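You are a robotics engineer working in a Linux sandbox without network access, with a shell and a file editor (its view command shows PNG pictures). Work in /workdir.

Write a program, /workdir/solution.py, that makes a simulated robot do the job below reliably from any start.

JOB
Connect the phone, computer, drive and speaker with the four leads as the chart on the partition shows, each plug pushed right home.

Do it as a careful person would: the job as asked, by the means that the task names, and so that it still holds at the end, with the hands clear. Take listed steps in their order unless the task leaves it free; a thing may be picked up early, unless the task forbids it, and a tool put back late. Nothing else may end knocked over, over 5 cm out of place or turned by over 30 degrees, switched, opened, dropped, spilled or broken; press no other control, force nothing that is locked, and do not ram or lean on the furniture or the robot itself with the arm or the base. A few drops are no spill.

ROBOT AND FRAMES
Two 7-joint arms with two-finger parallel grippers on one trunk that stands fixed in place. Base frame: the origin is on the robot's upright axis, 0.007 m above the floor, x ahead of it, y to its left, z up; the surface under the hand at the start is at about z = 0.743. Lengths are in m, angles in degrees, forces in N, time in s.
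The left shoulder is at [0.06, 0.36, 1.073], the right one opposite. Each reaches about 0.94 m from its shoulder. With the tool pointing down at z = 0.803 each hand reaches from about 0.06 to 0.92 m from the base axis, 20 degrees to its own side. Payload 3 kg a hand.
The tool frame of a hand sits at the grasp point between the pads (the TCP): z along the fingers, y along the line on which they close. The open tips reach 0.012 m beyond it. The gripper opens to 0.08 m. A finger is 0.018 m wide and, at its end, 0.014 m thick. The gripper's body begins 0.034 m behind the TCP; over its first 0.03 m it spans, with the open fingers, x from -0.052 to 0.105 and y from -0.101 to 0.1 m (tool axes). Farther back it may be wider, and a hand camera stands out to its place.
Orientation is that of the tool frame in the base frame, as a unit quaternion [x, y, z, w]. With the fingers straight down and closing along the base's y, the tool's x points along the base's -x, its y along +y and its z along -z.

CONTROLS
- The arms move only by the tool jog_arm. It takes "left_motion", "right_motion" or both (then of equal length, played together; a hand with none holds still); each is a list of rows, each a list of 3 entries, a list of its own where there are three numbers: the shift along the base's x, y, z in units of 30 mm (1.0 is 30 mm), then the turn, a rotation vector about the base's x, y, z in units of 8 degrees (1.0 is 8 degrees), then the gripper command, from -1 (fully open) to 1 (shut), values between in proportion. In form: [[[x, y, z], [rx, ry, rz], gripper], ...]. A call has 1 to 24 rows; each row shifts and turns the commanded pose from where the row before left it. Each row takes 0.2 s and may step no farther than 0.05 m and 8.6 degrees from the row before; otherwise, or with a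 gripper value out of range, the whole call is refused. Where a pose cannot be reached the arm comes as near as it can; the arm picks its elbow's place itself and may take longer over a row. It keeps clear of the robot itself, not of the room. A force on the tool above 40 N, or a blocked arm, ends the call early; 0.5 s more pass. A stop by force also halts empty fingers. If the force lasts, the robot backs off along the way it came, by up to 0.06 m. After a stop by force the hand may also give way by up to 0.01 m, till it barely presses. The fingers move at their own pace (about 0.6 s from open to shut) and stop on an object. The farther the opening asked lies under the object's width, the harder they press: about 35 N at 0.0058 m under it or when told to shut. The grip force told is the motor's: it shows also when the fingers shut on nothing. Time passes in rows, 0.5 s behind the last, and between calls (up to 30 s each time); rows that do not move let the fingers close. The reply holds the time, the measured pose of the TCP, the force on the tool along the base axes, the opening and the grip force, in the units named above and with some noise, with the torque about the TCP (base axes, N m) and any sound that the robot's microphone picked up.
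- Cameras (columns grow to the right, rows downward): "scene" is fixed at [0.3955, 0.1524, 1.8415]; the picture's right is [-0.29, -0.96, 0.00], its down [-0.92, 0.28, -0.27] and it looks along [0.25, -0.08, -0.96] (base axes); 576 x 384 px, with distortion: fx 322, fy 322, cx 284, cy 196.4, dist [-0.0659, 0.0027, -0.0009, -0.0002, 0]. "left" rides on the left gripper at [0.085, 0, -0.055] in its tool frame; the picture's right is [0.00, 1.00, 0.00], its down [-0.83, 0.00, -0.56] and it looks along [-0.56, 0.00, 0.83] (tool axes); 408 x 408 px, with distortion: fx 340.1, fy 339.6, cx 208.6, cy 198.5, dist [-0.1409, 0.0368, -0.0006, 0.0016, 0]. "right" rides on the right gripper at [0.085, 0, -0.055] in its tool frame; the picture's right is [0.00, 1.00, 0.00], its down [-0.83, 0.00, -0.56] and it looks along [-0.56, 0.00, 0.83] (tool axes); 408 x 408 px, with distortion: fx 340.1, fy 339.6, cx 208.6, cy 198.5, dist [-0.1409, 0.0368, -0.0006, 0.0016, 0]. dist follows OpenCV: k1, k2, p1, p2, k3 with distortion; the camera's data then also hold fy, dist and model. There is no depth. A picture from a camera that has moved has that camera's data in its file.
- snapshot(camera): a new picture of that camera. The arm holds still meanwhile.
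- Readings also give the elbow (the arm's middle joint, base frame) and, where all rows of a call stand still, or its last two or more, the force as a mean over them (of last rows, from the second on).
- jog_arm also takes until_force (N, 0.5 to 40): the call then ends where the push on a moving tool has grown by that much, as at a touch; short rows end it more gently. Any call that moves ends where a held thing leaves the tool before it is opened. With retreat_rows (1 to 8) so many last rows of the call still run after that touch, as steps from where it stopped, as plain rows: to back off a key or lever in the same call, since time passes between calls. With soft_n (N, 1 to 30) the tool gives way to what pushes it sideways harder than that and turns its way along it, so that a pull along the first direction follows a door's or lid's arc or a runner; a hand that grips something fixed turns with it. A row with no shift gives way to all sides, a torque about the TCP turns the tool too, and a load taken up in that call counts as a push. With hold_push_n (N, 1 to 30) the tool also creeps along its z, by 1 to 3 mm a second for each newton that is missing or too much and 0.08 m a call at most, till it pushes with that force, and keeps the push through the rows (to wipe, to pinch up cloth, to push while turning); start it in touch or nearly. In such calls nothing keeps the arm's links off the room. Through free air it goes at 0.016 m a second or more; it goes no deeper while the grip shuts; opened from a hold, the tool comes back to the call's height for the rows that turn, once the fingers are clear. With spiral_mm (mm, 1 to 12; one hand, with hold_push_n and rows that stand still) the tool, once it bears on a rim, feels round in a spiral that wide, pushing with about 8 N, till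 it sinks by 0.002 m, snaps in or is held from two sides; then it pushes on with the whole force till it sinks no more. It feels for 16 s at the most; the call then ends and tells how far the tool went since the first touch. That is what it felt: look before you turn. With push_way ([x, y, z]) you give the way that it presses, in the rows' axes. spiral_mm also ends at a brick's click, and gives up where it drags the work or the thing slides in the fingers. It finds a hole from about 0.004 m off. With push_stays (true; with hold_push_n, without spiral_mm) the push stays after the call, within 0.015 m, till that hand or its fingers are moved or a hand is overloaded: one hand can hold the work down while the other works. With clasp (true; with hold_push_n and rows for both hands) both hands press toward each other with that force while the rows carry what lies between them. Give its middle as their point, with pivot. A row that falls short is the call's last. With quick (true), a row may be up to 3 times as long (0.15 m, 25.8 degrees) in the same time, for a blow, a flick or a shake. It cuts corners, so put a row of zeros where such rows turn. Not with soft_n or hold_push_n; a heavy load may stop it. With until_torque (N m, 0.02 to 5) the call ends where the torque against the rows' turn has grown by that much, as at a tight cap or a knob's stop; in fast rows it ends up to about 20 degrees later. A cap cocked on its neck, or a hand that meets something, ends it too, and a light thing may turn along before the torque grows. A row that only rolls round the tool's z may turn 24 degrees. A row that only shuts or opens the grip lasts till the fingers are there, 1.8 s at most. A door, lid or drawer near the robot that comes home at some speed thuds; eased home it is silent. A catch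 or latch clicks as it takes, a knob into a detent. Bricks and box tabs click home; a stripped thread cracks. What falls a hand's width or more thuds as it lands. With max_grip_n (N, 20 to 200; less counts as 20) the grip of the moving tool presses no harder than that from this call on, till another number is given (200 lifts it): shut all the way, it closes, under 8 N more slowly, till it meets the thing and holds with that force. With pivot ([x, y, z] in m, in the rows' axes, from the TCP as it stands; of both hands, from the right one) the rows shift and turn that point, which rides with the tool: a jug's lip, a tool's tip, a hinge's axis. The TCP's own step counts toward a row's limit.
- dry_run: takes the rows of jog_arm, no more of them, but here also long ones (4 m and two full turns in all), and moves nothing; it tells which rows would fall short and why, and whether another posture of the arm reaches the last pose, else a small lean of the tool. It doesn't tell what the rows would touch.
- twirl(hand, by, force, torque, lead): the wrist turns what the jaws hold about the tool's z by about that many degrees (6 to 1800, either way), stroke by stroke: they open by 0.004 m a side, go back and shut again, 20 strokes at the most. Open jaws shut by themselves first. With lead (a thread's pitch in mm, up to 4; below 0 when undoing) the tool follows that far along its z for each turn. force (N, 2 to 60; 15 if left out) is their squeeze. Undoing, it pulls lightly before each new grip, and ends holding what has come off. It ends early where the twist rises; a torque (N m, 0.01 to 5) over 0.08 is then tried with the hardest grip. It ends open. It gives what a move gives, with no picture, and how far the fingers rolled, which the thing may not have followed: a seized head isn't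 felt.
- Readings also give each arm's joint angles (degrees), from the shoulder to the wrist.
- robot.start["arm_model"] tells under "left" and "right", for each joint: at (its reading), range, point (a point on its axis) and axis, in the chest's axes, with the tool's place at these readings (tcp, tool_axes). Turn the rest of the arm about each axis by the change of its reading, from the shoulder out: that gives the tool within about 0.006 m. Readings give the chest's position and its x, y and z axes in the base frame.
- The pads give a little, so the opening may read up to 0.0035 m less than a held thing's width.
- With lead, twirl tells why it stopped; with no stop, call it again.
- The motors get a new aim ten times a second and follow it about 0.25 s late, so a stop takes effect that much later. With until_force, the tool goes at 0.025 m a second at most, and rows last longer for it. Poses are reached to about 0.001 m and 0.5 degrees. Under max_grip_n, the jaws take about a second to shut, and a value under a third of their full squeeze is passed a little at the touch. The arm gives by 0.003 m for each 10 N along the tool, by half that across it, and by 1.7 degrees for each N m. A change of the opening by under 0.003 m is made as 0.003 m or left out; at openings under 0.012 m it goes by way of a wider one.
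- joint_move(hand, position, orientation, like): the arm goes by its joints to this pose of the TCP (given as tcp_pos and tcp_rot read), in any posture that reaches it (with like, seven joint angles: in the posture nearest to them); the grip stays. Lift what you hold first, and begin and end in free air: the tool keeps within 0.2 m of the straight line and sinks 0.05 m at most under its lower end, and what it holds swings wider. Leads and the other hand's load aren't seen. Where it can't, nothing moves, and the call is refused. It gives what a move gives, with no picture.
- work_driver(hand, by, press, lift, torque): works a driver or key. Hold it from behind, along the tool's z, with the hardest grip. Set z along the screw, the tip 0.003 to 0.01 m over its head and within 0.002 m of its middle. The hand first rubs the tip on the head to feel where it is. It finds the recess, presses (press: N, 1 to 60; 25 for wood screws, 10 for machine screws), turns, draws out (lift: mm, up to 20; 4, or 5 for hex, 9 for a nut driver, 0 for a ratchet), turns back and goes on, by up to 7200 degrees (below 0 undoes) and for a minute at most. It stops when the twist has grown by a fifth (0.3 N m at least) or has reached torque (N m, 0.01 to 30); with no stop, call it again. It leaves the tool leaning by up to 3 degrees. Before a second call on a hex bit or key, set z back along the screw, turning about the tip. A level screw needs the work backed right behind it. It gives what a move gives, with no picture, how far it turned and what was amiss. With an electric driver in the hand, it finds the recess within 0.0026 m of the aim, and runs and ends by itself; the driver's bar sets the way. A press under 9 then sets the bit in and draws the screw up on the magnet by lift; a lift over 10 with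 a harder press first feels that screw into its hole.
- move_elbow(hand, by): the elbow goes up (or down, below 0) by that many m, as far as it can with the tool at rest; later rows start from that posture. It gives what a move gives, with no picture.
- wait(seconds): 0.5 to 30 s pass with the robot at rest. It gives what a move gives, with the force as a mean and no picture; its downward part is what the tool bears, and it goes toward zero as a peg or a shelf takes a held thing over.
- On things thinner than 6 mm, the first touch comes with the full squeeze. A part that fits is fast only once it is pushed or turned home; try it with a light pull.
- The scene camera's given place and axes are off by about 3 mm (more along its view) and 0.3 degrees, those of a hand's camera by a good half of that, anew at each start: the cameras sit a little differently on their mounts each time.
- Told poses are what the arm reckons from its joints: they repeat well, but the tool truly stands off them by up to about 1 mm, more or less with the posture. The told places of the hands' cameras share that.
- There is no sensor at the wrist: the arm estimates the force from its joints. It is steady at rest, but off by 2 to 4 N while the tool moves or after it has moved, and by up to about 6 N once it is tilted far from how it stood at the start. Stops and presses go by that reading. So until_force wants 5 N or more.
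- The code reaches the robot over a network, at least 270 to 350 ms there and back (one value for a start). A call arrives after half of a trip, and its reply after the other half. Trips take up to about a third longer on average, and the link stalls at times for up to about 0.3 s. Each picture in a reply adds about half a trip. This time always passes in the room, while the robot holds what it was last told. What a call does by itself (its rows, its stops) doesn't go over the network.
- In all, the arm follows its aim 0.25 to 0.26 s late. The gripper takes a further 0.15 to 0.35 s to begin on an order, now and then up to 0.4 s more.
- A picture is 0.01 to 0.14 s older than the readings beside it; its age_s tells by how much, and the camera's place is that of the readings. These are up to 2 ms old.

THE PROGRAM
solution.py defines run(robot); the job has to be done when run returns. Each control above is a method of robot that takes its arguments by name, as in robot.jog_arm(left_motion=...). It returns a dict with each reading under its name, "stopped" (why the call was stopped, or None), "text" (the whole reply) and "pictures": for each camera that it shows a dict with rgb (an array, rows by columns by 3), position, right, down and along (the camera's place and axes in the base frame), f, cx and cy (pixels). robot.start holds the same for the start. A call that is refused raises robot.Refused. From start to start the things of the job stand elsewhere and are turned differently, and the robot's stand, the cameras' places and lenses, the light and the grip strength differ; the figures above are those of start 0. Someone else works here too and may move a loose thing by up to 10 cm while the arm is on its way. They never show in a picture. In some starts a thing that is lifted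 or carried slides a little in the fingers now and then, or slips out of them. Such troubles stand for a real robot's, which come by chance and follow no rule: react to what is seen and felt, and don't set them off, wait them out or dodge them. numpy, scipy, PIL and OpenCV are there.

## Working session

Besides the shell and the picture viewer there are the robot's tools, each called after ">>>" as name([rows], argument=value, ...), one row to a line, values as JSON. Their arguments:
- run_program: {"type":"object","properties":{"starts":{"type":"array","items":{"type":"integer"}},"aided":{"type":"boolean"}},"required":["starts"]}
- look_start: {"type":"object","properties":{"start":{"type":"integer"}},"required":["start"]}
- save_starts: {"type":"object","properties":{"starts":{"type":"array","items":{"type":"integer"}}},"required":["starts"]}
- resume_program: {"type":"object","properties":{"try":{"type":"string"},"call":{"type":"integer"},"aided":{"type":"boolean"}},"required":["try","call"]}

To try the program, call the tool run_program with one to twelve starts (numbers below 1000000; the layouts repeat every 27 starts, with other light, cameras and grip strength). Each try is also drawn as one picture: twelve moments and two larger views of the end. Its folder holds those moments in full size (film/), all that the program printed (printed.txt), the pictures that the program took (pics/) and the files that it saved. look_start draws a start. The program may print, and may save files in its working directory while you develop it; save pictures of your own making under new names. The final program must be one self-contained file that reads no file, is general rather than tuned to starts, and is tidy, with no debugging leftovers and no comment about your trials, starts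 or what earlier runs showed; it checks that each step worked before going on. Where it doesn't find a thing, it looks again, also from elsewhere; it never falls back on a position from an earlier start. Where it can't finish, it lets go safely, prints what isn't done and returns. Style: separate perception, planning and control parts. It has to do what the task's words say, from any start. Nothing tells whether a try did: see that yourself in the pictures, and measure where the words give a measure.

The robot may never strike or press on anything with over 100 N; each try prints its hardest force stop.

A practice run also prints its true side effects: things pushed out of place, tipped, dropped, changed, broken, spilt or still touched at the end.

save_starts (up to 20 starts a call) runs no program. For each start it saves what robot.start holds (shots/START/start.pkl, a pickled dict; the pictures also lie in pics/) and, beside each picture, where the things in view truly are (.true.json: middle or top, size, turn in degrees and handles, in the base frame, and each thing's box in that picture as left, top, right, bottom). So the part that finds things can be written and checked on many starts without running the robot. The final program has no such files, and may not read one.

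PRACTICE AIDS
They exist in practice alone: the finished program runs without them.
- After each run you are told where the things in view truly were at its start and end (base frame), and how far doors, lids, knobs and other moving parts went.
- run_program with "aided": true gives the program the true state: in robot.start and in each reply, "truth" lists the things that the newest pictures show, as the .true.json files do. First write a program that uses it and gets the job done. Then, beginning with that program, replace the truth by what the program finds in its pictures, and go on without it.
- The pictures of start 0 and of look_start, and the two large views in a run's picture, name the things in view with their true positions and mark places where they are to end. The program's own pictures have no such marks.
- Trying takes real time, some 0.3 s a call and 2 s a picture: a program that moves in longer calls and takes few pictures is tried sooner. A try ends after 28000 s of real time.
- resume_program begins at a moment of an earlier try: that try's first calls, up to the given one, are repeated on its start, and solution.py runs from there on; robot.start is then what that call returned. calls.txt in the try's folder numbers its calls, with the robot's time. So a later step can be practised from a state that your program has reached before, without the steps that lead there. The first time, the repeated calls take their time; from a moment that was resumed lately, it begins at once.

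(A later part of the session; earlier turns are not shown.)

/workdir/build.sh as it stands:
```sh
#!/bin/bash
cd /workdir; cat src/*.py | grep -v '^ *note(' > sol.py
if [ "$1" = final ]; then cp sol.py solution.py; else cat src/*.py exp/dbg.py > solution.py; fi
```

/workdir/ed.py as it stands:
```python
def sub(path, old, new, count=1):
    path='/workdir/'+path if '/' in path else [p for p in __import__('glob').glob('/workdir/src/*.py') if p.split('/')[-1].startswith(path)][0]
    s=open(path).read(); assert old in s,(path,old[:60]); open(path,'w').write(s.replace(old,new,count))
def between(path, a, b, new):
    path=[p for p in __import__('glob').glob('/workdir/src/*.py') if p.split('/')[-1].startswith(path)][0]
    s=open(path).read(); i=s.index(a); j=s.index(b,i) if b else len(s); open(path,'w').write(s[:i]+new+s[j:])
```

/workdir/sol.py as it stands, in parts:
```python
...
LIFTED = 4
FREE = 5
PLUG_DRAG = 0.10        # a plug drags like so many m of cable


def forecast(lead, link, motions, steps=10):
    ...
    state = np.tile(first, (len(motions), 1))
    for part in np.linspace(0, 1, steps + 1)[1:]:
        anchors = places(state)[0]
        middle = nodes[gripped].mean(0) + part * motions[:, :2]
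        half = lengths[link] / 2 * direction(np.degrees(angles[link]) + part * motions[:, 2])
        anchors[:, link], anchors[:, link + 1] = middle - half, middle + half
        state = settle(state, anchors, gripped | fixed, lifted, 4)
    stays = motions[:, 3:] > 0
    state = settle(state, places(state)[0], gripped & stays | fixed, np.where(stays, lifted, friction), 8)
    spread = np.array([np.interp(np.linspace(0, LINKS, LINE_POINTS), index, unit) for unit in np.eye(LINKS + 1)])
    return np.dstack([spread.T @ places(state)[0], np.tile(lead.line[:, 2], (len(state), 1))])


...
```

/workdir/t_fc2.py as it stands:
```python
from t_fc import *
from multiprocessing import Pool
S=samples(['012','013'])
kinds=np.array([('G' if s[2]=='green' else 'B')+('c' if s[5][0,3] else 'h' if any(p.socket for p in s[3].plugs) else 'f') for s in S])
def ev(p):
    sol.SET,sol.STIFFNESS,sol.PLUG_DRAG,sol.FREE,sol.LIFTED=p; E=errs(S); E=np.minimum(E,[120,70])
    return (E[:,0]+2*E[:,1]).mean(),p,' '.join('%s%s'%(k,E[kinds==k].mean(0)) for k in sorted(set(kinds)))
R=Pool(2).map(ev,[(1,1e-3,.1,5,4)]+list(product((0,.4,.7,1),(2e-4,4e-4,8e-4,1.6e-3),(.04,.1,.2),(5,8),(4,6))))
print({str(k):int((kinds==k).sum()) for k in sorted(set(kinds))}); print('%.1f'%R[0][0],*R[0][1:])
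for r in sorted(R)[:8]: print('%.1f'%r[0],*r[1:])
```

```bash
cd /workdir && python3 - <<'E'
from ed import *
sub('d1',"FREE = 5\n","FREE = 5\nRELEASE = 1.0\n")
sub('d1',"np.where(stays, lifted, friction), 8)","np.where(stays, lifted, RELEASE * friction), 10)")
E
./build.sh; sed -i 's/sol.FREE,sol.LIFTED=p/sol.RELEASE,sol.LIFTED=p/; s/\[(1,1e-3,.1,5,4)\]+list(product(.*/[(1,1e-3,.1,1,4)]+list(product((.2,.45,.7),(1.2e-3,1.8e-3,2.6e-3),(.07,.12,.2),(1,.7,.5,.35),(3,4))))/' t_fc2.py; python3 t_fc2.py
```

```text
{'Bc': 36, 'Bf': 44, 'Bh': 20, 'Gc': 12, 'Gf': 17, 'Gh': 2}
62.2 (1, 0.001, 0.1, 1, 4) Bc[21. 10.] Bf[33. 19.] Bh[56. 23.] Gc[16.  8.] Gf[25. 17.] Gh[35. 11.]
53.5 (0.7, 0.0018, 0.12, 1, 4) Bc[18.  7.] Bf[28. 15.] Bh[50. 22.] Gc[14.  6.] Gf[23. 17.] Gh[33. 15.]
53.6 (0.7, 0.0018, 0.12, 1, 3) Bc[18.  7.] Bf[29. 16.] Bh[49. 22.] Gc[14.  6.] Gf[22. 17.] Gh[33. 15.]
53.7 (0.45, 0.0026, 0.2, 1, 4) Bc[20.  8.] Bf[29. 15.] Bh[46. 22.] Gc[15.  5.] Gf[21. 15.] Gh[34. 18.]
53.7 (0.45, 0.0026, 0.2, 1, 3) Bc[20.  8.] Bf[29. 16.] Bh[45. 22.] Gc[16.  5.] Gf[21. 15.] Gh[34. 18.]
53.8 (0.45, 0.0018, 0.12, 1, 4) Bc[20.  8.] Bf[29. 16.] Bh[47. 20.] Gc[15.  4.] Gf[23. 16.] Gh[34. 16.]
53.9 (0.45, 0.0018, 0.12, 1, 3) Bc[20.  8.] Bf[29. 16.] Bh[46. 20.] Gc[15.  4.] Gf[22. 16.] Gh[34. 16.]
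53.9 (0.45, 0.0018, 0.2, 0.7, 4) Bc[20.  7.] Bf[29. 16.] Bh[44. 20.] Gc[18.  4.] Gf[21. 17.] Gh[33. 18.]
53.9 (0.7, 0.0026, 0.2, 1, 3) Bc[18.  7.] Bf[29. 15.] Bh[48. 23.] Gc[15.  7.] Gf[21. 17.] Gh[32. 16.]
```

```bash
cd /workdir && cat runs/013_start*/log.txt | awk '/^#/{h=$0} /down/{print h,$0}' | sed -E 's/.*\] (left|right) .*grasp \[([^]]*)\].*J \[([^]]*)\] elbow(.*)/\1 \2 | \3 | \4/' | tr -s ' ' > tmp/j.txt; grep left tmp/j.txt | sort -k5 -g | head -12; grep left tmp/j.txt | sort -k5 -g | tail -3; grep right tmp/j.txt | sort -k5 -g | tail -6
```

```text
#3 t=198 [15, 16] left yellow15 -> [-107. 338. 12. 74. 0. 0.] grasp [-29. 338. 16. 74. -10. 0.] risk 0.62 cost 10.88 PRINT yellow lead: the fingers didn't get down; looking again
left -347. -136. 13. -144. 0. 10. | 38. 39. 21. 119. -8. 23. -80. | 0.19
left -242. 20. 13. -124. 0. 10. | 16. 38. 25. 124. -13. 22. -78. | 0.30
left -249. 86. 13. -121. 0. 10. | 17. 29. 17. 139. 9. 14. -100. | 0.27
left -195. -107. 12. -119. 0. 0. | 32. 46. 17. 103. -22. 34. -61. | 0.19
left -133. -155. 13. -118. 0. 10. | 29. 57. 20. 84. -11. 40. -72. | 0.19
left -241. -160. 12. -114. 0. 0. | 34. 48. 19. 100. -25. 37. -43. | 0.18
left -249. 88. 13. -113. 0. 10. | 11. 35. 18. 125. -0. 21. -89. | 0.29
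left -75. 163. 14. -111. 4. 0. | 15. 50. 7. 93. -10. 34. -90. | 0.29
left -234. 81. 13. -108. 0. 10. | 11. 37. 20. 123. -6. 20. -78. | 0.30
left -235. 88. 13. -106. 0. 10. | 14. 33. 21. 133. -7. 14. -71. | 0.32
left -191. 114. 12. -102. 0. 0. | 20. 41. 12. 112. -16. 29. -64. | 0.30
left -55. 335. 14. 101. -4. 0. | 20. 39. -14. 117. 20. 22. 88. | 0.29
left -156. 318. 13. 102. 0. 6. | 29. 28. -20. 141. 14. 16. 102. | 0.29
left -124. 360. 14. 112. 0. -15. | 6. 39. 2. 115. 32. 23. 85. | 0.38
right -229. 146. 12. 114. 0. 0. | 23. 52. 24. 92. -28. 42. -48. | -0.20
right -274. 173. 13. 116. 0. 10. | 21. 51. 28. 102. -24. 30. -52. | -0.20
right -317. 291. 12. 119. 0. 0. | 36. 62. 29. 74. -33. 51. -43. | -0.11
right -353. 222. 12. 133. 0. 0. | 31. 50. 27. 98. -32. 40. -53. | -0.15
right -240. 5. 12. 143. 0. 0. | 18. 30. 17. 135. -28. 18. -79. | -0.22
right -349. 83. 13. 145. 0. 10. | 23. 30. 26. 140. -13. 14. -83. | -0.19
```

```bash
cd /workdir && wc -l src/*.py && cat build.sh && cat src/a_parts.py src/b_camera.py
```

```text
  216 src/a_parts.py
  294 src/b_camera.py
  225 src/c_leads.py
   70 src/d1_rod.py
  318 src/d2_plan.py
   99 src/e_arms.py
  370 src/f_job.py
 1592 total
#!/bin/bash
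cd /workdir; cat src/*.py | grep -v '^ *note(' > sol.py
if [ "$1" = final ]; then cp sol.py solution.py; else cat src/*.py exp/dbg.py > solution.py; fi
"""Connect the desk's devices with the four leads, as the chart on the partition shows.

Lengths are in m and angles in degrees.  Once the row of sockets is found, everything is in the
desk frame: its origin is on the desk under the computer's OUT socket, x points into the sockets,
y along the row to the left and z up.
"""
import re
from contextlib import suppress
from dataclasses import dataclass, field, replace
from functools import cached_property
from itertools import combinations, product

import cv2
import numpy as np
from scipy import ndimage
from scipy.optimize import least_squares, minimize
from scipy.signal import find_peaks
from scipy.sparse import coo_matrix
from scipy.sparse.csgraph import dijkstra
from scipy.spatial import cKDTree
from scipy.spatial.transform import Rotation

# ======================================================================================
# The parts and their geometry
# ======================================================================================


@dataclass(frozen=True)
class Kind:
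    """A type of connector."""
    width: float        # of the plug's body
    height: float
    nose: float         # length of the part that goes into the socket
    boot: float         # radius of the strain relief where it leaves the body
    cable: float        # diameter
    hole: tuple         # half the width and half the height of the socket's opening
    round: bool = False


LAN = Kind(0.014, 0.012, 0.013, 0.0037, 0.0045, (0.0065, 0.0047))
USB = Kind(0.017, 0.010, 0.009, 0.0035, 0.0042, (0.0065, 0.0029))
JACK = Kind(0.010, 0.010, 0.014, 0.0045, 0.0040, (0.0023, 0.0023), round=True)
BODY = 0.028            # length of a plug's body; a plug's place is the middle of its body
BOOT = 0.010
LEAD_LENGTH = 0.385     # from plug to plug
LINE_POINTS = 97


@dataclass(frozen=True)
class Socket:
    name: str
    kind: Kind
    y: float


SOCKETS = [             # from left to right, on the desk as on the chart
    Socket("network A", LAN, 0.390), Socket("network B", LAN, 0.354),
    Socket("phone LAN", LAN, 0.276), Socket("phone PC", LAN, 0.206),
    Socket("computer LAN", LAN, 0.120), Socket("computer USB", USB, 0.078),
    Socket("computer MIC", JACK, 0.038), Socket("computer OUT", JACK, 0.0),
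    Socket("drive USB", USB, -0.072), Socket("speaker IN", JACK, -0.158)]
SOCKET_HEIGHT = 0.027
BEZEL = (0.011, 0.009)  # half the width and half the height of the light frame round a socket

FIXTURES = np.array([   # boxes that stand on the desk: x from, x to, y from, y to, top
    [0.000, 0.060, 0.336, 0.408, 0.052],        # network outlet
    [0.000, 0.125, 0.162, 0.320, 0.057],        # phone
    [0.004, 0.140, 0.170, 0.222, 0.083],        # its handset
    [0.000, 0.130, -0.196, 0.143, 0.052],       # computer, drive and speaker
    [-1.000, 1.000, 0.535, 1.000, 1.000],       # the wall on the left
    [-0.140, 1.000, -1.000, -0.365, 0.130]])    # the printer

DESK_HEIGHT = 0.75      # roughly, in the base frame
CHART_X = 0.36          # the partition
MOST_STEPS = 40
DESK = (-0.46, 0.0, -0.36, 0.468)               # the free part of the desk: x from, x to, y from, y to

HUES = {"red": 0, "yellow": 48, "green": 133, "blue": -140}

_TILT = np.arctan2(0.085, 0.125)
CAMERA_PLACE = np.array([0.085, 0.0, -0.055])   # a hand camera and its axes in the tool frame
CAMERA_AXES = np.array([[0, 1, 0], [-np.cos(_TILT), 0, -np.sin(_TILT)], [-np.sin(_TILT), 0, np.cos(_TILT)]])
FULL_OPENING = 0.08
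TIP = 0.012             # reach of the fingers beyond the TCP
FINGER_HALF_WIDTH = 0.009
FINGER_THICKNESS = 0.014
PAD_GIVE = 0.0009       # the opening reads so much less than a held thing's width
ARM_GIVE = 0.00028      # in m for each N
POINTING_DOWN = np.diag([-1.0, 1.0, -1.0])


def turn(axis, angle):
    return Rotation.from_euler(axis, angle, degrees=True).as_matrix()


def axes_of(angles):
    """Axes from a yaw, a sideways roll (left side up) and a backward lean (front up)."""
    return turn("ZXY", np.asarray(angles, float) * [1, 1, -1])


def angles_of(axes):
    return Rotation.from_matrix(axes).as_euler("ZXY", degrees=True) * [1, 1, -1]


def tool_axes(angles):
    return axes_of(angles) @ POINTING_DOWN


def tool_angles(axes):
    return angles_of(axes @ POINTING_DOWN)


def wrap(angle):
    return (angle + 180) % 360 - 180


def direction(heading):
    return np.stack([np.cos(np.radians(heading)), np.sin(np.radians(heading))], -1)


def heading_of(vector):
    return np.degrees(np.arctan2(vector[..., 1], vector[..., 0]))


def norm(vectors):
    return np.linalg.norm(vectors, axis=-1)


def length_of(line):
    return norm(np.diff(line, axis=0)).sum()


def resample(line, count):
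    """So many evenly spaced points along a polyline."""
    along = np.r_[0, np.cumsum(norm(np.diff(line, axis=0)))]
    return np.stack([np.interp(np.linspace(0, along[-1], count), along, c) for c in line.T], -1)


def box_corners(box):
    return np.array(list(product(box[0:2], box[2:4], (0, box[4]))))


@dataclass(frozen=True)
class Frame:
    """An upright frame, given in the base frame."""
    origin: tuple = (0.0, 0.0, 0.0)
    yaw: float = 0.0

    @property
    def axes(self):
        return turn("z", self.yaw)

    def from_base(self, points):
        return (np.asarray(points) - self.origin) @ self.axes

    def to_base(self, points):
        return np.asarray(points) @ self.axes.T + self.origin



SIDES = {"left": 1, "right": -1}
ORIGIN = np.zeros(6)


def moved(pose, by):
    """A pose is a TCP's place and its tool's yaw, roll and lean."""
    return pose + np.r_[by, 0, 0, 0]


def carried(pose, start, end):
    """Where a pose goes that rides along with another from start to end."""
    change = axes_of(end[3:]) @ axes_of(start[3:]).T
    return np.r_[end[:3] + change @ (pose[:3] - start[:3]), angles_of(change @ axes_of(pose[3:]))]


def crossings(first, second):
    """Which segments of two polylines cross, seen from above."""
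    def straddled(line, points):
        along, to = np.diff(line, axis=-2)[..., None, :], points[..., None, :, :] - line[..., :-1, None, :]
        return np.diff(along[..., 0] * to[..., 1] > along[..., 1] * to[..., 0])

    return straddled(first, second) & straddled(second, first).swapaxes(-1, -2)


def wrist_yaw(side, shoulder, place, yaw):
    """That yaw, give or take a full turn, as the wrist of that arm comes to it."""
    middle = heading_of(place - shoulder) - 45 * SIDES[side]
    return middle + wrap(yaw - middle)


def looking_at(target, distance, yaw, lean):
    """The pose from which the hand's camera has the target in the middle of its picture."""
    axes = tool_axes((yaw, 0, lean))
    return np.r_[target - axes @ (CAMERA_PLACE + distance * CAMERA_AXES[2]), yaw, 0, lean]


@dataclass(eq=False)
class Plug:
    colour: str
    kind: Kind
    pose: np.ndarray            # the middle of its body, and its yaw, roll and lean; its x is its nose
    socket: Socket = None       # the one that it sits in

    def points(self, local):
        return self.pose[:3] + np.asarray(local) @ axes_of(self.pose[3:]).T

    @classmethod
    def seated(cls, colour, socket):
        return cls(colour, socket.kind, np.array([-BODY / 2, socket.y, SOCKET_HEIGHT, 0, 0, 0]), socket)


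@dataclass(eq=False)
class Lead:
    plugs: list
    line: np.ndarray            # evenly spaced points from the first plug to the second
    under: set = field(default_factory=set)     # the colours of the leads that lie on it

# ======================================================================================
# Perception
# ======================================================================================


class View:
    """A picture of a hand camera, with the camera's place in a given frame."""

    def __init__(self, picture, frame=Frame(), mount=(0, 0, 0), opening=FULL_OPENING):
        self.picture, self.mount, self.opening = picture, mount, opening
        self.rgb = np.asarray(picture["rgb"], np.float32)
        self.grey = self.rgb.mean(2)
        left, _, right = np.linalg.svd([picture["right"], picture["down"], picture["along"]])
        self.axes = left @ right @ frame.axes
        self.tool_axes = self.axes.T @ CAMERA_AXES
        self.tcp = frame.from_base(picture["position"]) - self.tool_axes @ CAMERA_PLACE
        self.place = self.from_tool(CAMERA_PLACE + mount)

    def in_frame(self, frame):
        return View(self.picture, frame, self.mount, self.opening)

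    def from_tool(self, points):
        return self.tcp + np.asarray(points) @ self.tool_axes.T

    def project(self, points):
        """Pixels of points; what is out of view lands outside the picture."""
        p = self.picture
        k1, k2, p1, p2, k3 = p.get("dist", [0] * 5)
        local = (np.asarray(points) - self.place) @ self.axes.T
        depth = np.maximum(local[..., 2], 0.01)
        x, y = local[..., 0] / depth, local[..., 1] / depth
        r2 = np.minimum(x * x + y * y, 1.2)
        gain = 1 + r2 * (k1 + r2 * (k2 + r2 * k3)) + 2 * p1 * y + 2 * p2 * x
        return np.stack([(x * gain + p2 * r2) * p["f"] + p["cx"],
                         (y * gain + p1 * r2) * p.get("fy", p["f"]) + p["cy"]], -1)

    def rays(self, pixels):
        p = self.picture
        matrix = np.array([[p["f"], 0, p["cx"]], [0, p.get("fy", p["f"]), p["cy"]], [0, 0, 1.0]])
        flat = cv2.undistortPoints(np.asarray(pixels, float).reshape(-1, 1, 2), matrix,
                                   np.asarray(p.get("dist", [0] * 5), float))[:, 0]
        rays = np.c_[flat, np.ones(len(flat))] @ self.axes
        return rays / norm(rays)[:, None]

    def at_height(self, pixels, z):
        rays = self.rays(pixels)
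        return self.place + rays * ((z - self.place[2]) / np.minimum(rays[:, 2], -0.05))[:, None]

    def sample(self, image, points):
        """The image's values at a grid of points, 0 where they are out of view."""
        pixels = self.project(points).astype(np.float32)
        return cv2.remap(np.asarray(image, np.float32), pixels[..., 0], pixels[..., 1], cv2.INTER_LINEAR)

    def covered_by(self, solids):
        """The pixels that convex solids, each given by its corners, cover."""
        mask = np.zeros(self.grey.shape, np.uint8)
        for corners in solids:
            cv2.fillConvexPoly(mask, cv2.convexHull(np.round(self.project(corners)).astype(np.int32)), 1)
        return mask > 0

    @cached_property
    def fingers(self):
        half = self.opening / 2 + 0.0012
        solids = []
        for side in (-1, 1):
            pad = product((-0.0095, 0.0095), side * (half + np.array([0, 0.014])), (-0.008, 0.0095))
            shank = [(x, side * (half + y), z) for x in (-0.011, 0.011)
                     for y, z in ((0.005, -0.006), (0.015, -0.004), (0.012, -0.035), (0.030, -0.035))]
            solids += [self.from_tool(list(pad)), self.from_tool(shank)]
        return self.covered_by(solids)

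    @cached_property
    def colours(self):
        """Hue, chroma and saturation of each pixel, with the desk taken for white."""
        rgb = cv2.GaussianBlur(self.rgb, (0, 0), 0.7)
        near = rgb[:2 * len(rgb) // 3].reshape(-1, 3)
        rgb = rgb / np.median(near[near.sum(1) >= np.median(near.sum(1))], 0)
        a, b = rgb[..., 0] - (rgb[..., 1] + rgb[..., 2]) / 2, (rgb[..., 1] - rgb[..., 2]) * 0.866
        chroma = np.hypot(a, b)
        return np.degrees(np.arctan2(b, a)), chroma, chroma / np.maximum(rgb.max(2), 0.08)

    def strength(self, colour):
        """How strongly each pixel shows that colour."""
        hue, chroma, _ = self.colours
        return chroma * (np.abs(wrap(hue - HUES[colour])) < 30)

    @cached_property
    def shares(self):
        """For each lead's colour, how much of each pixel it fills."""
        hue, chroma, saturation = self.colours
        near = np.ones((5, 5), np.uint8)
        shares = {}
        for colour, own_hue in HUES.items():
            strength = self.strength(colour)
            purity = (strength > 0) * saturation / (0.45 if colour == "green" else 0.62)
            core = (np.abs(wrap(hue - own_hue)) < 22) & (purity > 0.55) & (chroma > 0.05)
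            share = np.maximum(strength / (cv2.dilate(strength, near) + 1e-6), 2.5 * purity - 1.3)
            shares[colour] = np.clip(share, 0, 1) * cv2.dilate(core.astype(np.uint8), near)
        return shares

    def shown(self, colour, behind=()):
        """The pixels at which neither the fingers, another lead nor those solids could hide that colour."""
        others = sum(share for other, share in self.shares.items() if other != colour) > 0.4
        return ~(ndimage.binary_dilation(others) | self.fingers | self.covered_by(behind))


def plane_grid(origin, across, down, columns, rows):
    return (np.asarray(origin, float) + np.multiply.outer(rows, down)[:, None]
            + np.multiply.outer(columns, across)[None])


# ---- the cameras' mounts -------------------------------------------------------------

def find_mount(picture, opening):
    """How far a hand camera sits off its told place, by the edges of the dark finger pads."""
    view = View(picture)
    image = np.log(cv2.GaussianBlur(view.grey, (0, 0), 1.0) + 60)
    steps = np.linspace(0, 1, 12)[:, None]
    back_edge = [0.0088, 0.0092, -0.0019] + steps * [0, 0, 0.010]
    top_edge = [0.0060, 0.0086, -0.0049] + steps * [-0.012, 0, 0]
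    edges = np.r_[back_edge, top_edge] + [0, opening / 2, 0]
    light, dark = (np.r_[points, points * [1, -1, 1]] for points in (edges + [0, 6e-4, 0], edges - [0, 6e-4, 0]))

    def contrast(offsets):
        values = [ndimage.map_coordinates(image.T, np.moveaxis(view.project(view.from_tool(
            points - offsets[:, None])), -1, 0), order=1, mode="nearest") for points in (light, dark)]
        return (values[0] - values[1]).mean(1)

    grid = np.array(list(product(np.arange(-0.006, 0.0061, 0.0006), repeat=3)))
    start = grid[np.argmax(contrast(grid))]
    return minimize(lambda offset: -contrast(offset[None])[0], start, method="Nelder-Mead",
                    options={"initial_simplex": start + np.r_[np.zeros((1, 3)), 4e-4 * np.eye(3)],
                             "xatol": 2e-5}).x


# ---- the sockets ---------------------------------------------------------------------

def socket_pattern(kind, across, up, blur):
    """A socket's light bezel as seen from the front, at offsets from its middle."""
    bezel = np.maximum(np.abs(across) - BEZEL[0], np.abs(up) - BEZEL[1])
    if kind.round:
        hole = np.hypot(across, up) - kind.hole[0]
    else:
        hole = np.maximum(np.abs(across) - kind.hole[0], np.abs(up) - kind.hole[1])
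    return (0.5 + 0.5 * np.tanh(np.minimum(hole, -bezel) / blur)).astype(np.float32)


def socket_sightings(view, height):
    """(score, kind, ray) of all that looks like a socket facing the robot at about that height."""
    ys = view.place[1] + np.arange(-0.35, 0.35, 0.001)
    zs = height + np.arange(-0.035, 0.035, 0.001)
    across, up = np.meshgrid(np.arange(-14, 15) * 0.001, np.arange(-10, 11) * 0.001)
    found = []
    for x in view.place[0] + np.arange(0.08, 0.55, 0.015):
        grid = plane_grid((x, 0, 0), (0, 1, 0), (0, 0, 1), ys, zs)
        front = view.sample(view.grey + 1, grid)
        seen = ndimage.minimum_filter(front, across.shape)[10:-10, 14:-14] > 0
        for kind in (LAN, USB, JACK):
            score = seen * cv2.matchTemplate(front, socket_pattern(kind, across, up, 0.0011), cv2.TM_CCOEFF_NORMED)
            for row, column in np.argwhere((score > 0.5) & (score == ndimage.maximum_filter(score, 9))):
                ray = grid[row + 10, column + 14] - view.place
                found.append((score[row, column], kind, ray / norm(ray)))
    kept = []
    for score, kind, ray in sorted(found, key=lambda sighting: -sighting[0]):
        if len(kept) < 40 and all(kind is not other[1] or norm(ray - other[2]) > 0.012 for other in kept):
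            kept.append((score, kind, ray))
    return kept


def row_through(places, rays, ys, start):
    """The desk frame whose sockets lie nearest to the rays along which they were seen."""
    sockets = np.c_[np.zeros(len(ys)), ys, np.full(len(ys), SOCKET_HEIGHT)]

    def misses(x):
        return np.cross(Frame(x[:3], x[3]).to_base(sockets) - places, rays).ravel()

    x = least_squares(misses, np.r_[start.origin, start.yaw], loss="soft_l1", f_scale=0.0005,
                      x_scale=[1, 1, 1, 100], gtol=None).x
    return Frame(tuple(x[:3]), x[3])


def find_row(views, desk_height):
    """The desk frame from views in the base frame, or None if too few sockets agree on it."""
    sightings = [(view.place, *s) for view in views for s in socket_sightings(view, desk_height + SOCKET_HEIGHT)]
    pairs = [(place, score, ray, socket.y) for place, score, kind, ray in sightings
             for socket in SOCKETS if socket.kind is kind]
    if not pairs:
        return None
    places, scores, rays, ys = map(np.array, zip(*pairs))
    best = (0, None, None)
    for z, yaw in product(desk_height + np.arange(-0.02, 0.021, 0.004), range(-20, 21)):
        points = places + rays * ((z + SOCKET_HEIGHT - places[:, 2]) / rays[:, 2])[:, None]
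        origins = points[:, :2] - np.outer(ys, direction(yaw + 90))
        apart = norm(origins[:, None] - origins[None])
        votes = np.exp(-0.5 * (apart / 0.003) ** 2) @ (scores - 0.45)
        winner = np.argmax(votes)
        if votes[winner] > best[0]:
            best = (votes[winner], Frame((*origins[winner], z), yaw), apart[winner] < 0.007)
    _, frame, agree = best
    if len(set(ys[agree])) < 6:
        return None
    return row_through(places[agree], rays[agree], ys[agree], frame)


def locate_socket(view, socket, reach, hidden):
    """A socket's place on the row's front, within reach of where it is expected, and how well it matches."""
    step, slack = 0.0003, int(reach / 0.0003)
    light_case = socket.name.startswith("network")
    half = np.round((np.array(BEZEL) + (-0.0008 if light_case else 0.0012)) / step).astype(int)
    expected = np.array([0, socket.y, SOCKET_HEIGHT])
    grid = plane_grid(expected, (0, step, 0), (0, 0, step), *(np.arange(-n - slack, n + slack + 1) for n in half))
    seen = (view.sample(~hidden, grid) > 0.99).astype(np.float32)
    front = view.sample(view.grey / 100, grid) * seen
    pattern = socket_pattern(socket.kind, *np.meshgrid(*(np.arange(-n, n + 1) * step for n in half)), 0.0006)

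    def total(image, weights):
        return cv2.matchTemplate(image, weights, cv2.TM_CCORR)

    ones = np.ones_like(pattern)
    count = np.maximum(total(seen, ones), 1)
    sum_front, sum_pattern = total(front, ones), total(seen, pattern)
    spread = ((total(front ** 2, ones) - sum_front ** 2 / count)
              * (total(seen, pattern ** 2) - sum_pattern ** 2 / count))
    score = (total(front, pattern) - sum_front * sum_pattern / count) / np.sqrt(np.maximum(spread, 1.0))
    score[count < 0.2 * pattern.size] = 0
    row, column = np.unravel_index(np.argmax(score), score.shape)
    if min(row, column) == 0 or max(row, column) == 2 * slack:
        return expected, 0.0

    def summit(before, peak, after):
        return 0.5 * (before - after) / (before - 2 * peak + after - 1e-9)

    offset = [0, column - slack + summit(*score[row, column - 1:column + 2]),
              row - slack + summit(*score[row - 1:row + 2, column])]
    return expected + step * np.array(offset), float(score[row, column])


def refine_row(views, frame):
    """The desk frame, made exact with close views of the sockets."""
    for reach in (0.007, 0.003):
        places, rays, ys = [], [], []
        for view in (view.in_frame(frame) for view in views):
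            hidden = view.fingers
            for socket in SOCKETS:
                outline = plane_grid((0, socket.y, SOCKET_HEIGHT), (0, BEZEL[0], 0), (0, 0, BEZEL[1]), (-1, 1), (-1, 1))
                if view.sample(~hidden, outline).min() < 1:
                    continue
                point, score = locate_socket(view, socket, reach, hidden)
                if score > 0.6:
                    places.append(frame.to_base(view.place))
                    rays.append(frame.axes @ (point - view.place) / norm(point - view.place))
                    ys.append(socket.y)
        if len(set(ys)) < 6:
            return None
        frame = row_through(np.array(places), np.array(rays), np.array(ys), frame)
    return frame


# ---- the chart -----------------------------------------------------------------------

def read_chart(view):
    """For each lead's colour, the two sockets that the chart joins with it; None if it can't be read."""
    grid = plane_grid((CHART_X, 0, 0), (0, -1, 0), (0, 0, -1), np.arange(-0.45, 0.45, 0.001), np.arange(-0.27, -0.02, 0.001))
    hue, chroma, saturation = view.colours
    clear = ~view.fingers
    strokes, tops = {}, []
    for colour, own_hue in HUES.items():
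        ink = (np.abs(wrap(hue - own_hue)) < 25) & (saturation > 0.2) & (chroma > 0.1) & clear
        ink = ndimage.binary_closing(view.sample(ink, grid) > 0.4, np.ones((9, 1)))
        labels, _ = ndimage.label(ndimage.binary_opening(ndimage.binary_dilation(ink, np.ones((1, 3))), np.ones((22, 1))))
        upright = [(rows, columns) for rows, columns in ndimage.find_objects(labels) if columns.stop - columns.start < 16]
        upright.sort(key=lambda stroke: stroke[0].start - stroke[0].stop)
        if len(upright) < 2:
            return None
        strokes[colour] = sorted((columns.start + columns.stop - 1) / 2 for _, columns in upright[:2])
        tops += [rows.start for rows, _ in upright[:2]]
    top, ends = int(np.median(tops)), np.concatenate(list(strokes.values()))
    band = view.sample(view.grey, grid)[max(top - 5, 0):top + 4]
    profile = ndimage.uniform_filter(band, (4, 6)).min(0)
    darkness = 1 - profile / np.maximum(ndimage.grey_closing(profile, 21), 1)
    marks, _ = find_peaks(darkness, distance=14)
    marks = marks[(marks > ends.min() - 33) & (marks < ends.max() + 20)]
    marks = np.sort(marks[np.argsort(-darkness[marks])[:len(SOCKETS)]])
    if len(marks) < len(SOCKETS):
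        return None
    wiring = {}
    for colour, columns in strokes.items():
        misses = np.abs(marks[None] - np.array(columns)[:, None])
        wiring[colour] = [SOCKETS[index] for index in misses.argmin(1)]
        if misses.min(1).max() > 5 or wiring[colour][0].kind is not wiring[colour][1].kind:
            return None
    return wiring if len({socket for pair in wiring.values() for socket in pair}) == 2 * len(wiring) else None
```

```bash
cd /workdir && cat src/c_leads.py
```

```text
# ---- the plugs and leads -------------------------------------------------------------

def find_cartridges(views):
    """Boxes round the ink cartridges and their holder, found by the magenta one; none if it isn't seen."""
    for view in views:
        hue, chroma, saturation = view.colours
        labels, count = ndimage.label(ndimage.binary_closing(
            (np.abs(wrap(hue + 45)) < 25) & (saturation > 0.35) & (chroma > 0.08), np.ones((7, 7))))
        sizes = np.bincount(labels.ravel())[1:]
        if count and sizes.max() > 100:
            points = view.at_height(np.argwhere(labels == 1 + sizes.argmax())[:, ::-1], 0.042)
            x, y, _ = np.percentile(points, (2, 98), axis=0).mean(0)
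            return np.array([[x - 0.024, x + 0.038, y - 0.048, y + 0.086, 0.065],
                             [x - 0.030, x + 0.044, y - 0.059, y + 0.095, 0.020]])
    return np.zeros((0, 5))


def plug_solids(kind):
    """Corners of a plug's nose, body, boot and the start of its cable, and of the space where that goes on."""
    ring, square = direction(np.arange(0, 360, 30)), np.array(list(product((-1, 1), repeat=2)))

    def solid(*sections):
        return np.concatenate([np.c_[np.full(len(section), x), section] for x, section in sections])

    if kind.round:
        body = solid((BODY / 2, ring * kind.width / 2), (-BODY / 2, ring * kind.width / 2))
    else:
        half = np.array([BODY, kind.width, kind.height]) / 2 - 0.0007 * (1 - np.eye(3))
        body = (np.array(list(product((-1, 1), repeat=3)))[:, None] * half).reshape(-1, 3)
    nose = (ring if kind.round else square) * kind.hole
    end, cable = -BODY / 2 - BOOT, ring * kind.cable / 2
    return (solid((BODY / 2, nose), (BODY / 2 + kind.nose, nose)), body,
            solid((-BODY / 2, ring * kind.boot), (end, 1.2 * cable)), solid((end, cable), (end - 0.005, cable)),
            solid((end - 0.010, ring * 0.005), (end - 0.030, ring * 0.020)))


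def outline_distance(view, plug, solids, pixels):
    """How many pixels these lie outside the plug's outline."""
    distance = np.inf
    for solid in solids:
        corners = view.project(plug.points(solid))
        hull = corners[cv2.convexHull(corners.astype(np.float32), returnPoints=False)[:, 0]]
        outward = (np.roll(hull, -1, 0) - hull)[:, ::-1] * [1, -1]
        outward /= norm(outward)[:, None] + 1e-9
        distance = np.minimum(distance, (pixels @ outward.T - (hull * outward).sum(1)).max(1))
    return distance


def fit_plug(views, plug, spread, behind=()):
    """The plug moved so that its outline fits the views, and the overlap reached (0 to 1).

    spread tells how far it may be off along and about its own axes, in the order of a pose.
    """
    nose, *solids, tail = plug_solids(plug.kind)
    spread = np.asarray(spread, float)
    free = np.flatnonzero(spread)

    def posed(x):
        change = np.zeros(6)
        change[free] = x[1:] * spread[free]
        angles = angles_of(axes_of(plug.pose[3:]) @ axes_of(change[3:]))
        return replace(plug, pose=np.r_[plug.points(change[:3]), angles])

    def cover(x):
        moved_plug = posed(x)
        distance = np.concatenate([outline_distance(v, moved_plug, solids, p) for v, p in zip(views, pixels)])
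        return 0.5 - 0.5 * np.tanh((distance - 0.3 - 0.3 * x[0]) / blur)

    shown = [view.shown(plug.colour, behind) for view in views]
    x = np.zeros(len(free) + 1)
    for blur in (2.5, 1.3):
        pixels, seen, area = [], [], 0
        for view, mask in zip(views, shown):
            inside = view.covered_by([posed(x).points(solid) for solid in solids])
            margin = 3 + 0.004 * view.picture["f"] / norm(plug.pose[:3] - view.place)
            near = cv2.distanceTransform((~inside).astype(np.uint8), cv2.DIST_L2, 3) < margin
            nose_first = (view.place - plug.pose[:3])[:2] @ direction(plug.pose[3]) > BODY / 2
            near &= mask & ~view.covered_by([posed(x).points(solid) for solid in (tail, nose)[:1 + nose_first]])
            pixels.append(np.argwhere(near)[:, ::-1].astype(float))
            seen.append(view.shares[plug.colour][near])
            area += cv2.contourArea(cv2.convexHull(view.project(posed(x).points(solids[0])).astype(np.float32)))
        seen = np.concatenate(seen)
        if seen.sum() <= 0.3 * area:
            return plug, 0.0
        x = least_squares(lambda x: np.r_[cover(x) - seen, x], x, method="lm", xtol=1e-3, ftol=1e-4).x
    model = cover(x)
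    return posed(x), float(np.minimum(model, seen).sum() / max(np.maximum(model, seen).sum(), 0.9 * area))


def find_plugs(view, colour, kind, around=None, behind=()):
    """(overlap, plug) for all that looks like a plug of that colour on the desk, or around a given place."""
    if around is None:
        xs, ys, z = np.arange(DESK[0], 0.005, 0.002), np.arange(DESK[2], DESK[3], 0.002), kind.height / 2
    else:
        xs, ys, z = around[0] + np.arange(-0.03, 0.03, 0.002), around[1] + np.arange(-0.03, 0.03, 0.002), around[2]
    grid = plane_grid((0, 0, z), (1, 0, 0), (0, 1, 0), xs, ys)
    share = view.shares[colour] * view.shown(colour, behind)
    thickness = ndimage.gaussian_filter(view.sample(share, grid), 2.5)
    peaks = np.argwhere((thickness == ndimage.maximum_filter(thickness, 11)) & (thickness > 0.4))
    side = kind.width / 2 + 0.007
    marks = np.array([(x, y * kind.width, 1) for x in np.linspace(-0.011, 0.011, 5) for y in (-0.35, 0, 0.35)]
                     + [(x, 0, 1.5) for x in (-0.018, -0.022, -0.026)] + [(x, 0, -1.5) for x in (0.019, 0.023, 0.027)]
                     + [(x, y, -0.7) for x in np.linspace(-0.011, 0.011, 5) for y in (-side, side)])
    poses = np.array([(x, y, 0, yaw, 0, 0) for x in np.arange(-4, 5) * 0.002 for y in np.arange(-4, 5) * 0.002
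                      for yaw in range(-180, 180, 10)])
    offsets = poses[:, None, :3] + (marks * [1, 1, 0]) @ axes_of(poses[:, 3:]).transpose(0, 2, 1)
    found = []
    for row, column in sorted(peaks, key=lambda peak: -thickness[tuple(peak)])[:4]:
        best = np.argmax(view.sample(share, grid[row, column] + offsets) @ marks[:, 2])
        plug = Plug(colour, kind, moved(poses[best], grid[row, column]))
        plug, overlap = fit_plug([view], plug, (0.006, 0.006, 0, 25, 0, 0), behind)
        if overlap > 0.6:
            found.append((overlap, plug))
    return found


def trace_lead(views, plugs, behind):
    """The line of the cable between two plugs, or from one as far as it shows, and what share of it is seen."""
    colour, step = plugs[0].colour, 0.002
    grid = plane_grid((0, 0, 0.002), (0, 1, 0), (1, 0, 0), np.arange(DESK[2], DESK[3], step), np.arange(DESK[0], 0, step))
    for plug in plugs:
        sag = np.clip(norm(grid[..., :2] - plug.pose[:2]) / 0.16, 0, 1)
        grid[..., 2] = np.maximum(grid[..., 2], plug.pose[2] * (0.5 + 0.5 * np.cos(np.pi * sag)))
    own, others = np.zeros((2, *grid.shape[:2]))
    for view in views:
        hidden = view.fingers | view.covered_by(behind)
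        own = np.maximum(own, view.sample(view.strength(colour) * ~hidden, grid))
        others = np.maximum(others, view.sample((view.colours[1] > 0.08) | hidden, grid))
    own = np.clip(own / (0.15 if colour == "green" else 0.30), 0, 1)
    cost = (1 / (0.02 + 0.05 * others + own ** 2)).ravel()
    nodes = np.arange(own.size).reshape(own.shape)
    first, second = (np.concatenate([part.ravel() for part in parts]) for parts in (
        (nodes[1:], nodes[:, 1:], nodes[1:, 1:], nodes[1:, :-1]),
        (nodes[:-1], nodes[:, :-1], nodes[:-1, :-1], nodes[:-1, 1:])))
    points = grid.reshape(-1, 3)
    weights = (cost[first] + cost[second]) * norm(points[first] - points[second])
    ends = [np.argmin(norm(points[:, :2] - plug.points([-0.03, 0, 0])[:2])) for plug in plugs]
    totals, before = dijkstra(coo_matrix((weights, (first, second)), (own.size, own.size)).tocsr(), directed=False,
                              indices=ends[0], return_predecessors=True)
    path = ends[1:] or [np.argmax(totals * (own.ravel() > 0.6) * (totals < 1.5))]
    while path[-1] != ends[0]:
        path.append(before[path[-1]])
    line = resample(np.vstack([plugs[0].pose[:3], points[path[::-1]], *(plug.pose[:3] for plug in plugs[1:])]), 160)
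    line[4:-4] = ndimage.gaussian_filter1d(line, 2, axis=0, mode="nearest")[4:-4]
    return resample(line, LINE_POINTS), float(np.mean(cost[path] < 15))


def seated_plug(views, colour, socket):
    """The plug that sits in that socket, right home or part of the way, or None."""
    home = Plug.seated(colour, socket)
    best, best_overlap = None, 0.55
    for view, out in product(views, (0, socket.kind.nose / 2)):
        plug, overlap = fit_plug([view], replace(home, pose=moved(home.pose, (-out, 0, 0))), (0.004, 0.003, 0, 8, 0, 0))
        x, y, _, yaw = (plug.pose - home.pose)[:4]
        if overlap > best_overlap and -socket.kind.nose < x < 0.006 and abs(y) < 0.004 and abs(yaw) < 12:
            best, best_overlap = replace(home, pose=moved(home.pose, (min(x, 0), 0, 0))), overlap
    return best


def find_lead(views, colour, kind, seated, behind, guess):
    """The lead of that colour, of which the seated plugs are known, or None if it isn't made out.

    With guess, one plug may be hidden: it is taken to lie where the cable goes out of sight.
    """
    loose = []
    found = [sighting for view in views for sighting in find_plugs(view, colour, kind, behind=behind)]
    for overlap, plug in sorted(found, key=lambda sighting: -sighting[0]):
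        if all(norm(plug.pose[:2] - other.pose[:2]) > 0.025 for other in seated + [p for _, p in loose]):
            loose.append((overlap, plug))
    best, best_score = None, 0.3
    for choice in combinations(loose[:4], 2 - len(seated)):
        plugs = seated + [plug for _, plug in choice]
        line, seen = trace_lead(views, plugs, behind)
        misfit = abs(length_of(line) / LEAD_LENGTH - 1)
        score = min(overlap for overlap, _ in choice) + seen - 1 - 1.5 * misfit if choice else 1
        if score > best_score:
            best, best_score = Lead(plugs, line), score
    if guess and not best and (seated or loose):
        plug = seated[0] if seated else loose[0][1]
        line, _ = trace_lead(views, [plug], behind)
        if length_of(line) > LEAD_LENGTH / 2:
            end = np.r_[line[-1, :2], kind.height / 2, heading_of(line[-1] - line[-9]), 0, 0]
            best = Lead([plug, Plug(colour, kind, end)], line)
    return best


def mark_layers(views, leads):
    """Note in each lead which others lie on it: at a crossing, the lower one's colour fades."""
    strengths = {colour: np.max([view.sample(view.strength(colour), lead.line[None])[0] for view in views], 0)
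                 for colour, lead in leads.items()}
    kept = {colour: ndimage.minimum_filter1d(own, 5) / (np.median(own) + 1e-6) for colour, own in strengths.items()}
    for first, second in combinations(leads, 2):
        for i, j in np.argwhere(crossings(leads[first].line, leads[second].line)):
            lower, upper = (first, second) if kept[first][i] < kept[second][j] else (second, first)
            leads[lower].under.add(upper)


def plug_hull(kind):
    """Corners of a solid a little larger than a plug's body and nose."""
    return np.array(list(product((-BODY / 2, BODY / 2 + 0.001), (-kind.width / 2, kind.width / 2), (-0.006, kind.height / 2)))
                    + list(product((BODY / 2 + kind.nose + 0.001,), (-kind.hole[0], kind.hole[0]), (-0.005, kind.hole[1]))))


def locate_plug(views, plug, behind):
    """The exact pose of a plug that was found in one of the views: on the desk, unless it is clearly raised."""
    flat, overlap = fit_plug(views, plug, (0.004, 0.004, 0, 10, 0, 0), behind)
    best, best_overlap = flat if overlap > 0.7 else plug, max(overlap + 0.05, 0.75)
    ray = views[0].place - plug.pose[:3]
    for rise in (0.005, 0.015, 0.025) if overlap < 0.85 else ():
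        guess = replace(plug, pose=moved(plug.pose, ray * rise / ray[2]))
        raised, overlap = fit_plug(views, guess, (0.004, 0.004, 0.004, 10, 0, 0), behind)
        if overlap > best_overlap and raised.pose[2] > plug.pose[2] + 0.003:
            best, best_overlap = raised, overlap
    return best


def locate_cable(view, colour, place, yaw):
    """The sideways shift from a place to the nearest cable of that colour that runs about along the yaw."""
    along, across = axes_of((yaw, 0, 0)).T[:2]
    offsets = np.arange(-0.02, 0.02, 0.0005)
    grid = plane_grid(np.r_[place[:2], 0.003], across, along, offsets, np.linspace(-0.005, 0.005, 7))
    peaks, _ = find_peaks(ndimage.gaussian_filter1d(view.sample(view.shares[colour], grid).mean(0), 3), height=0.35)
    return across * min(offsets[peaks], key=abs) if len(peaks) else None
```

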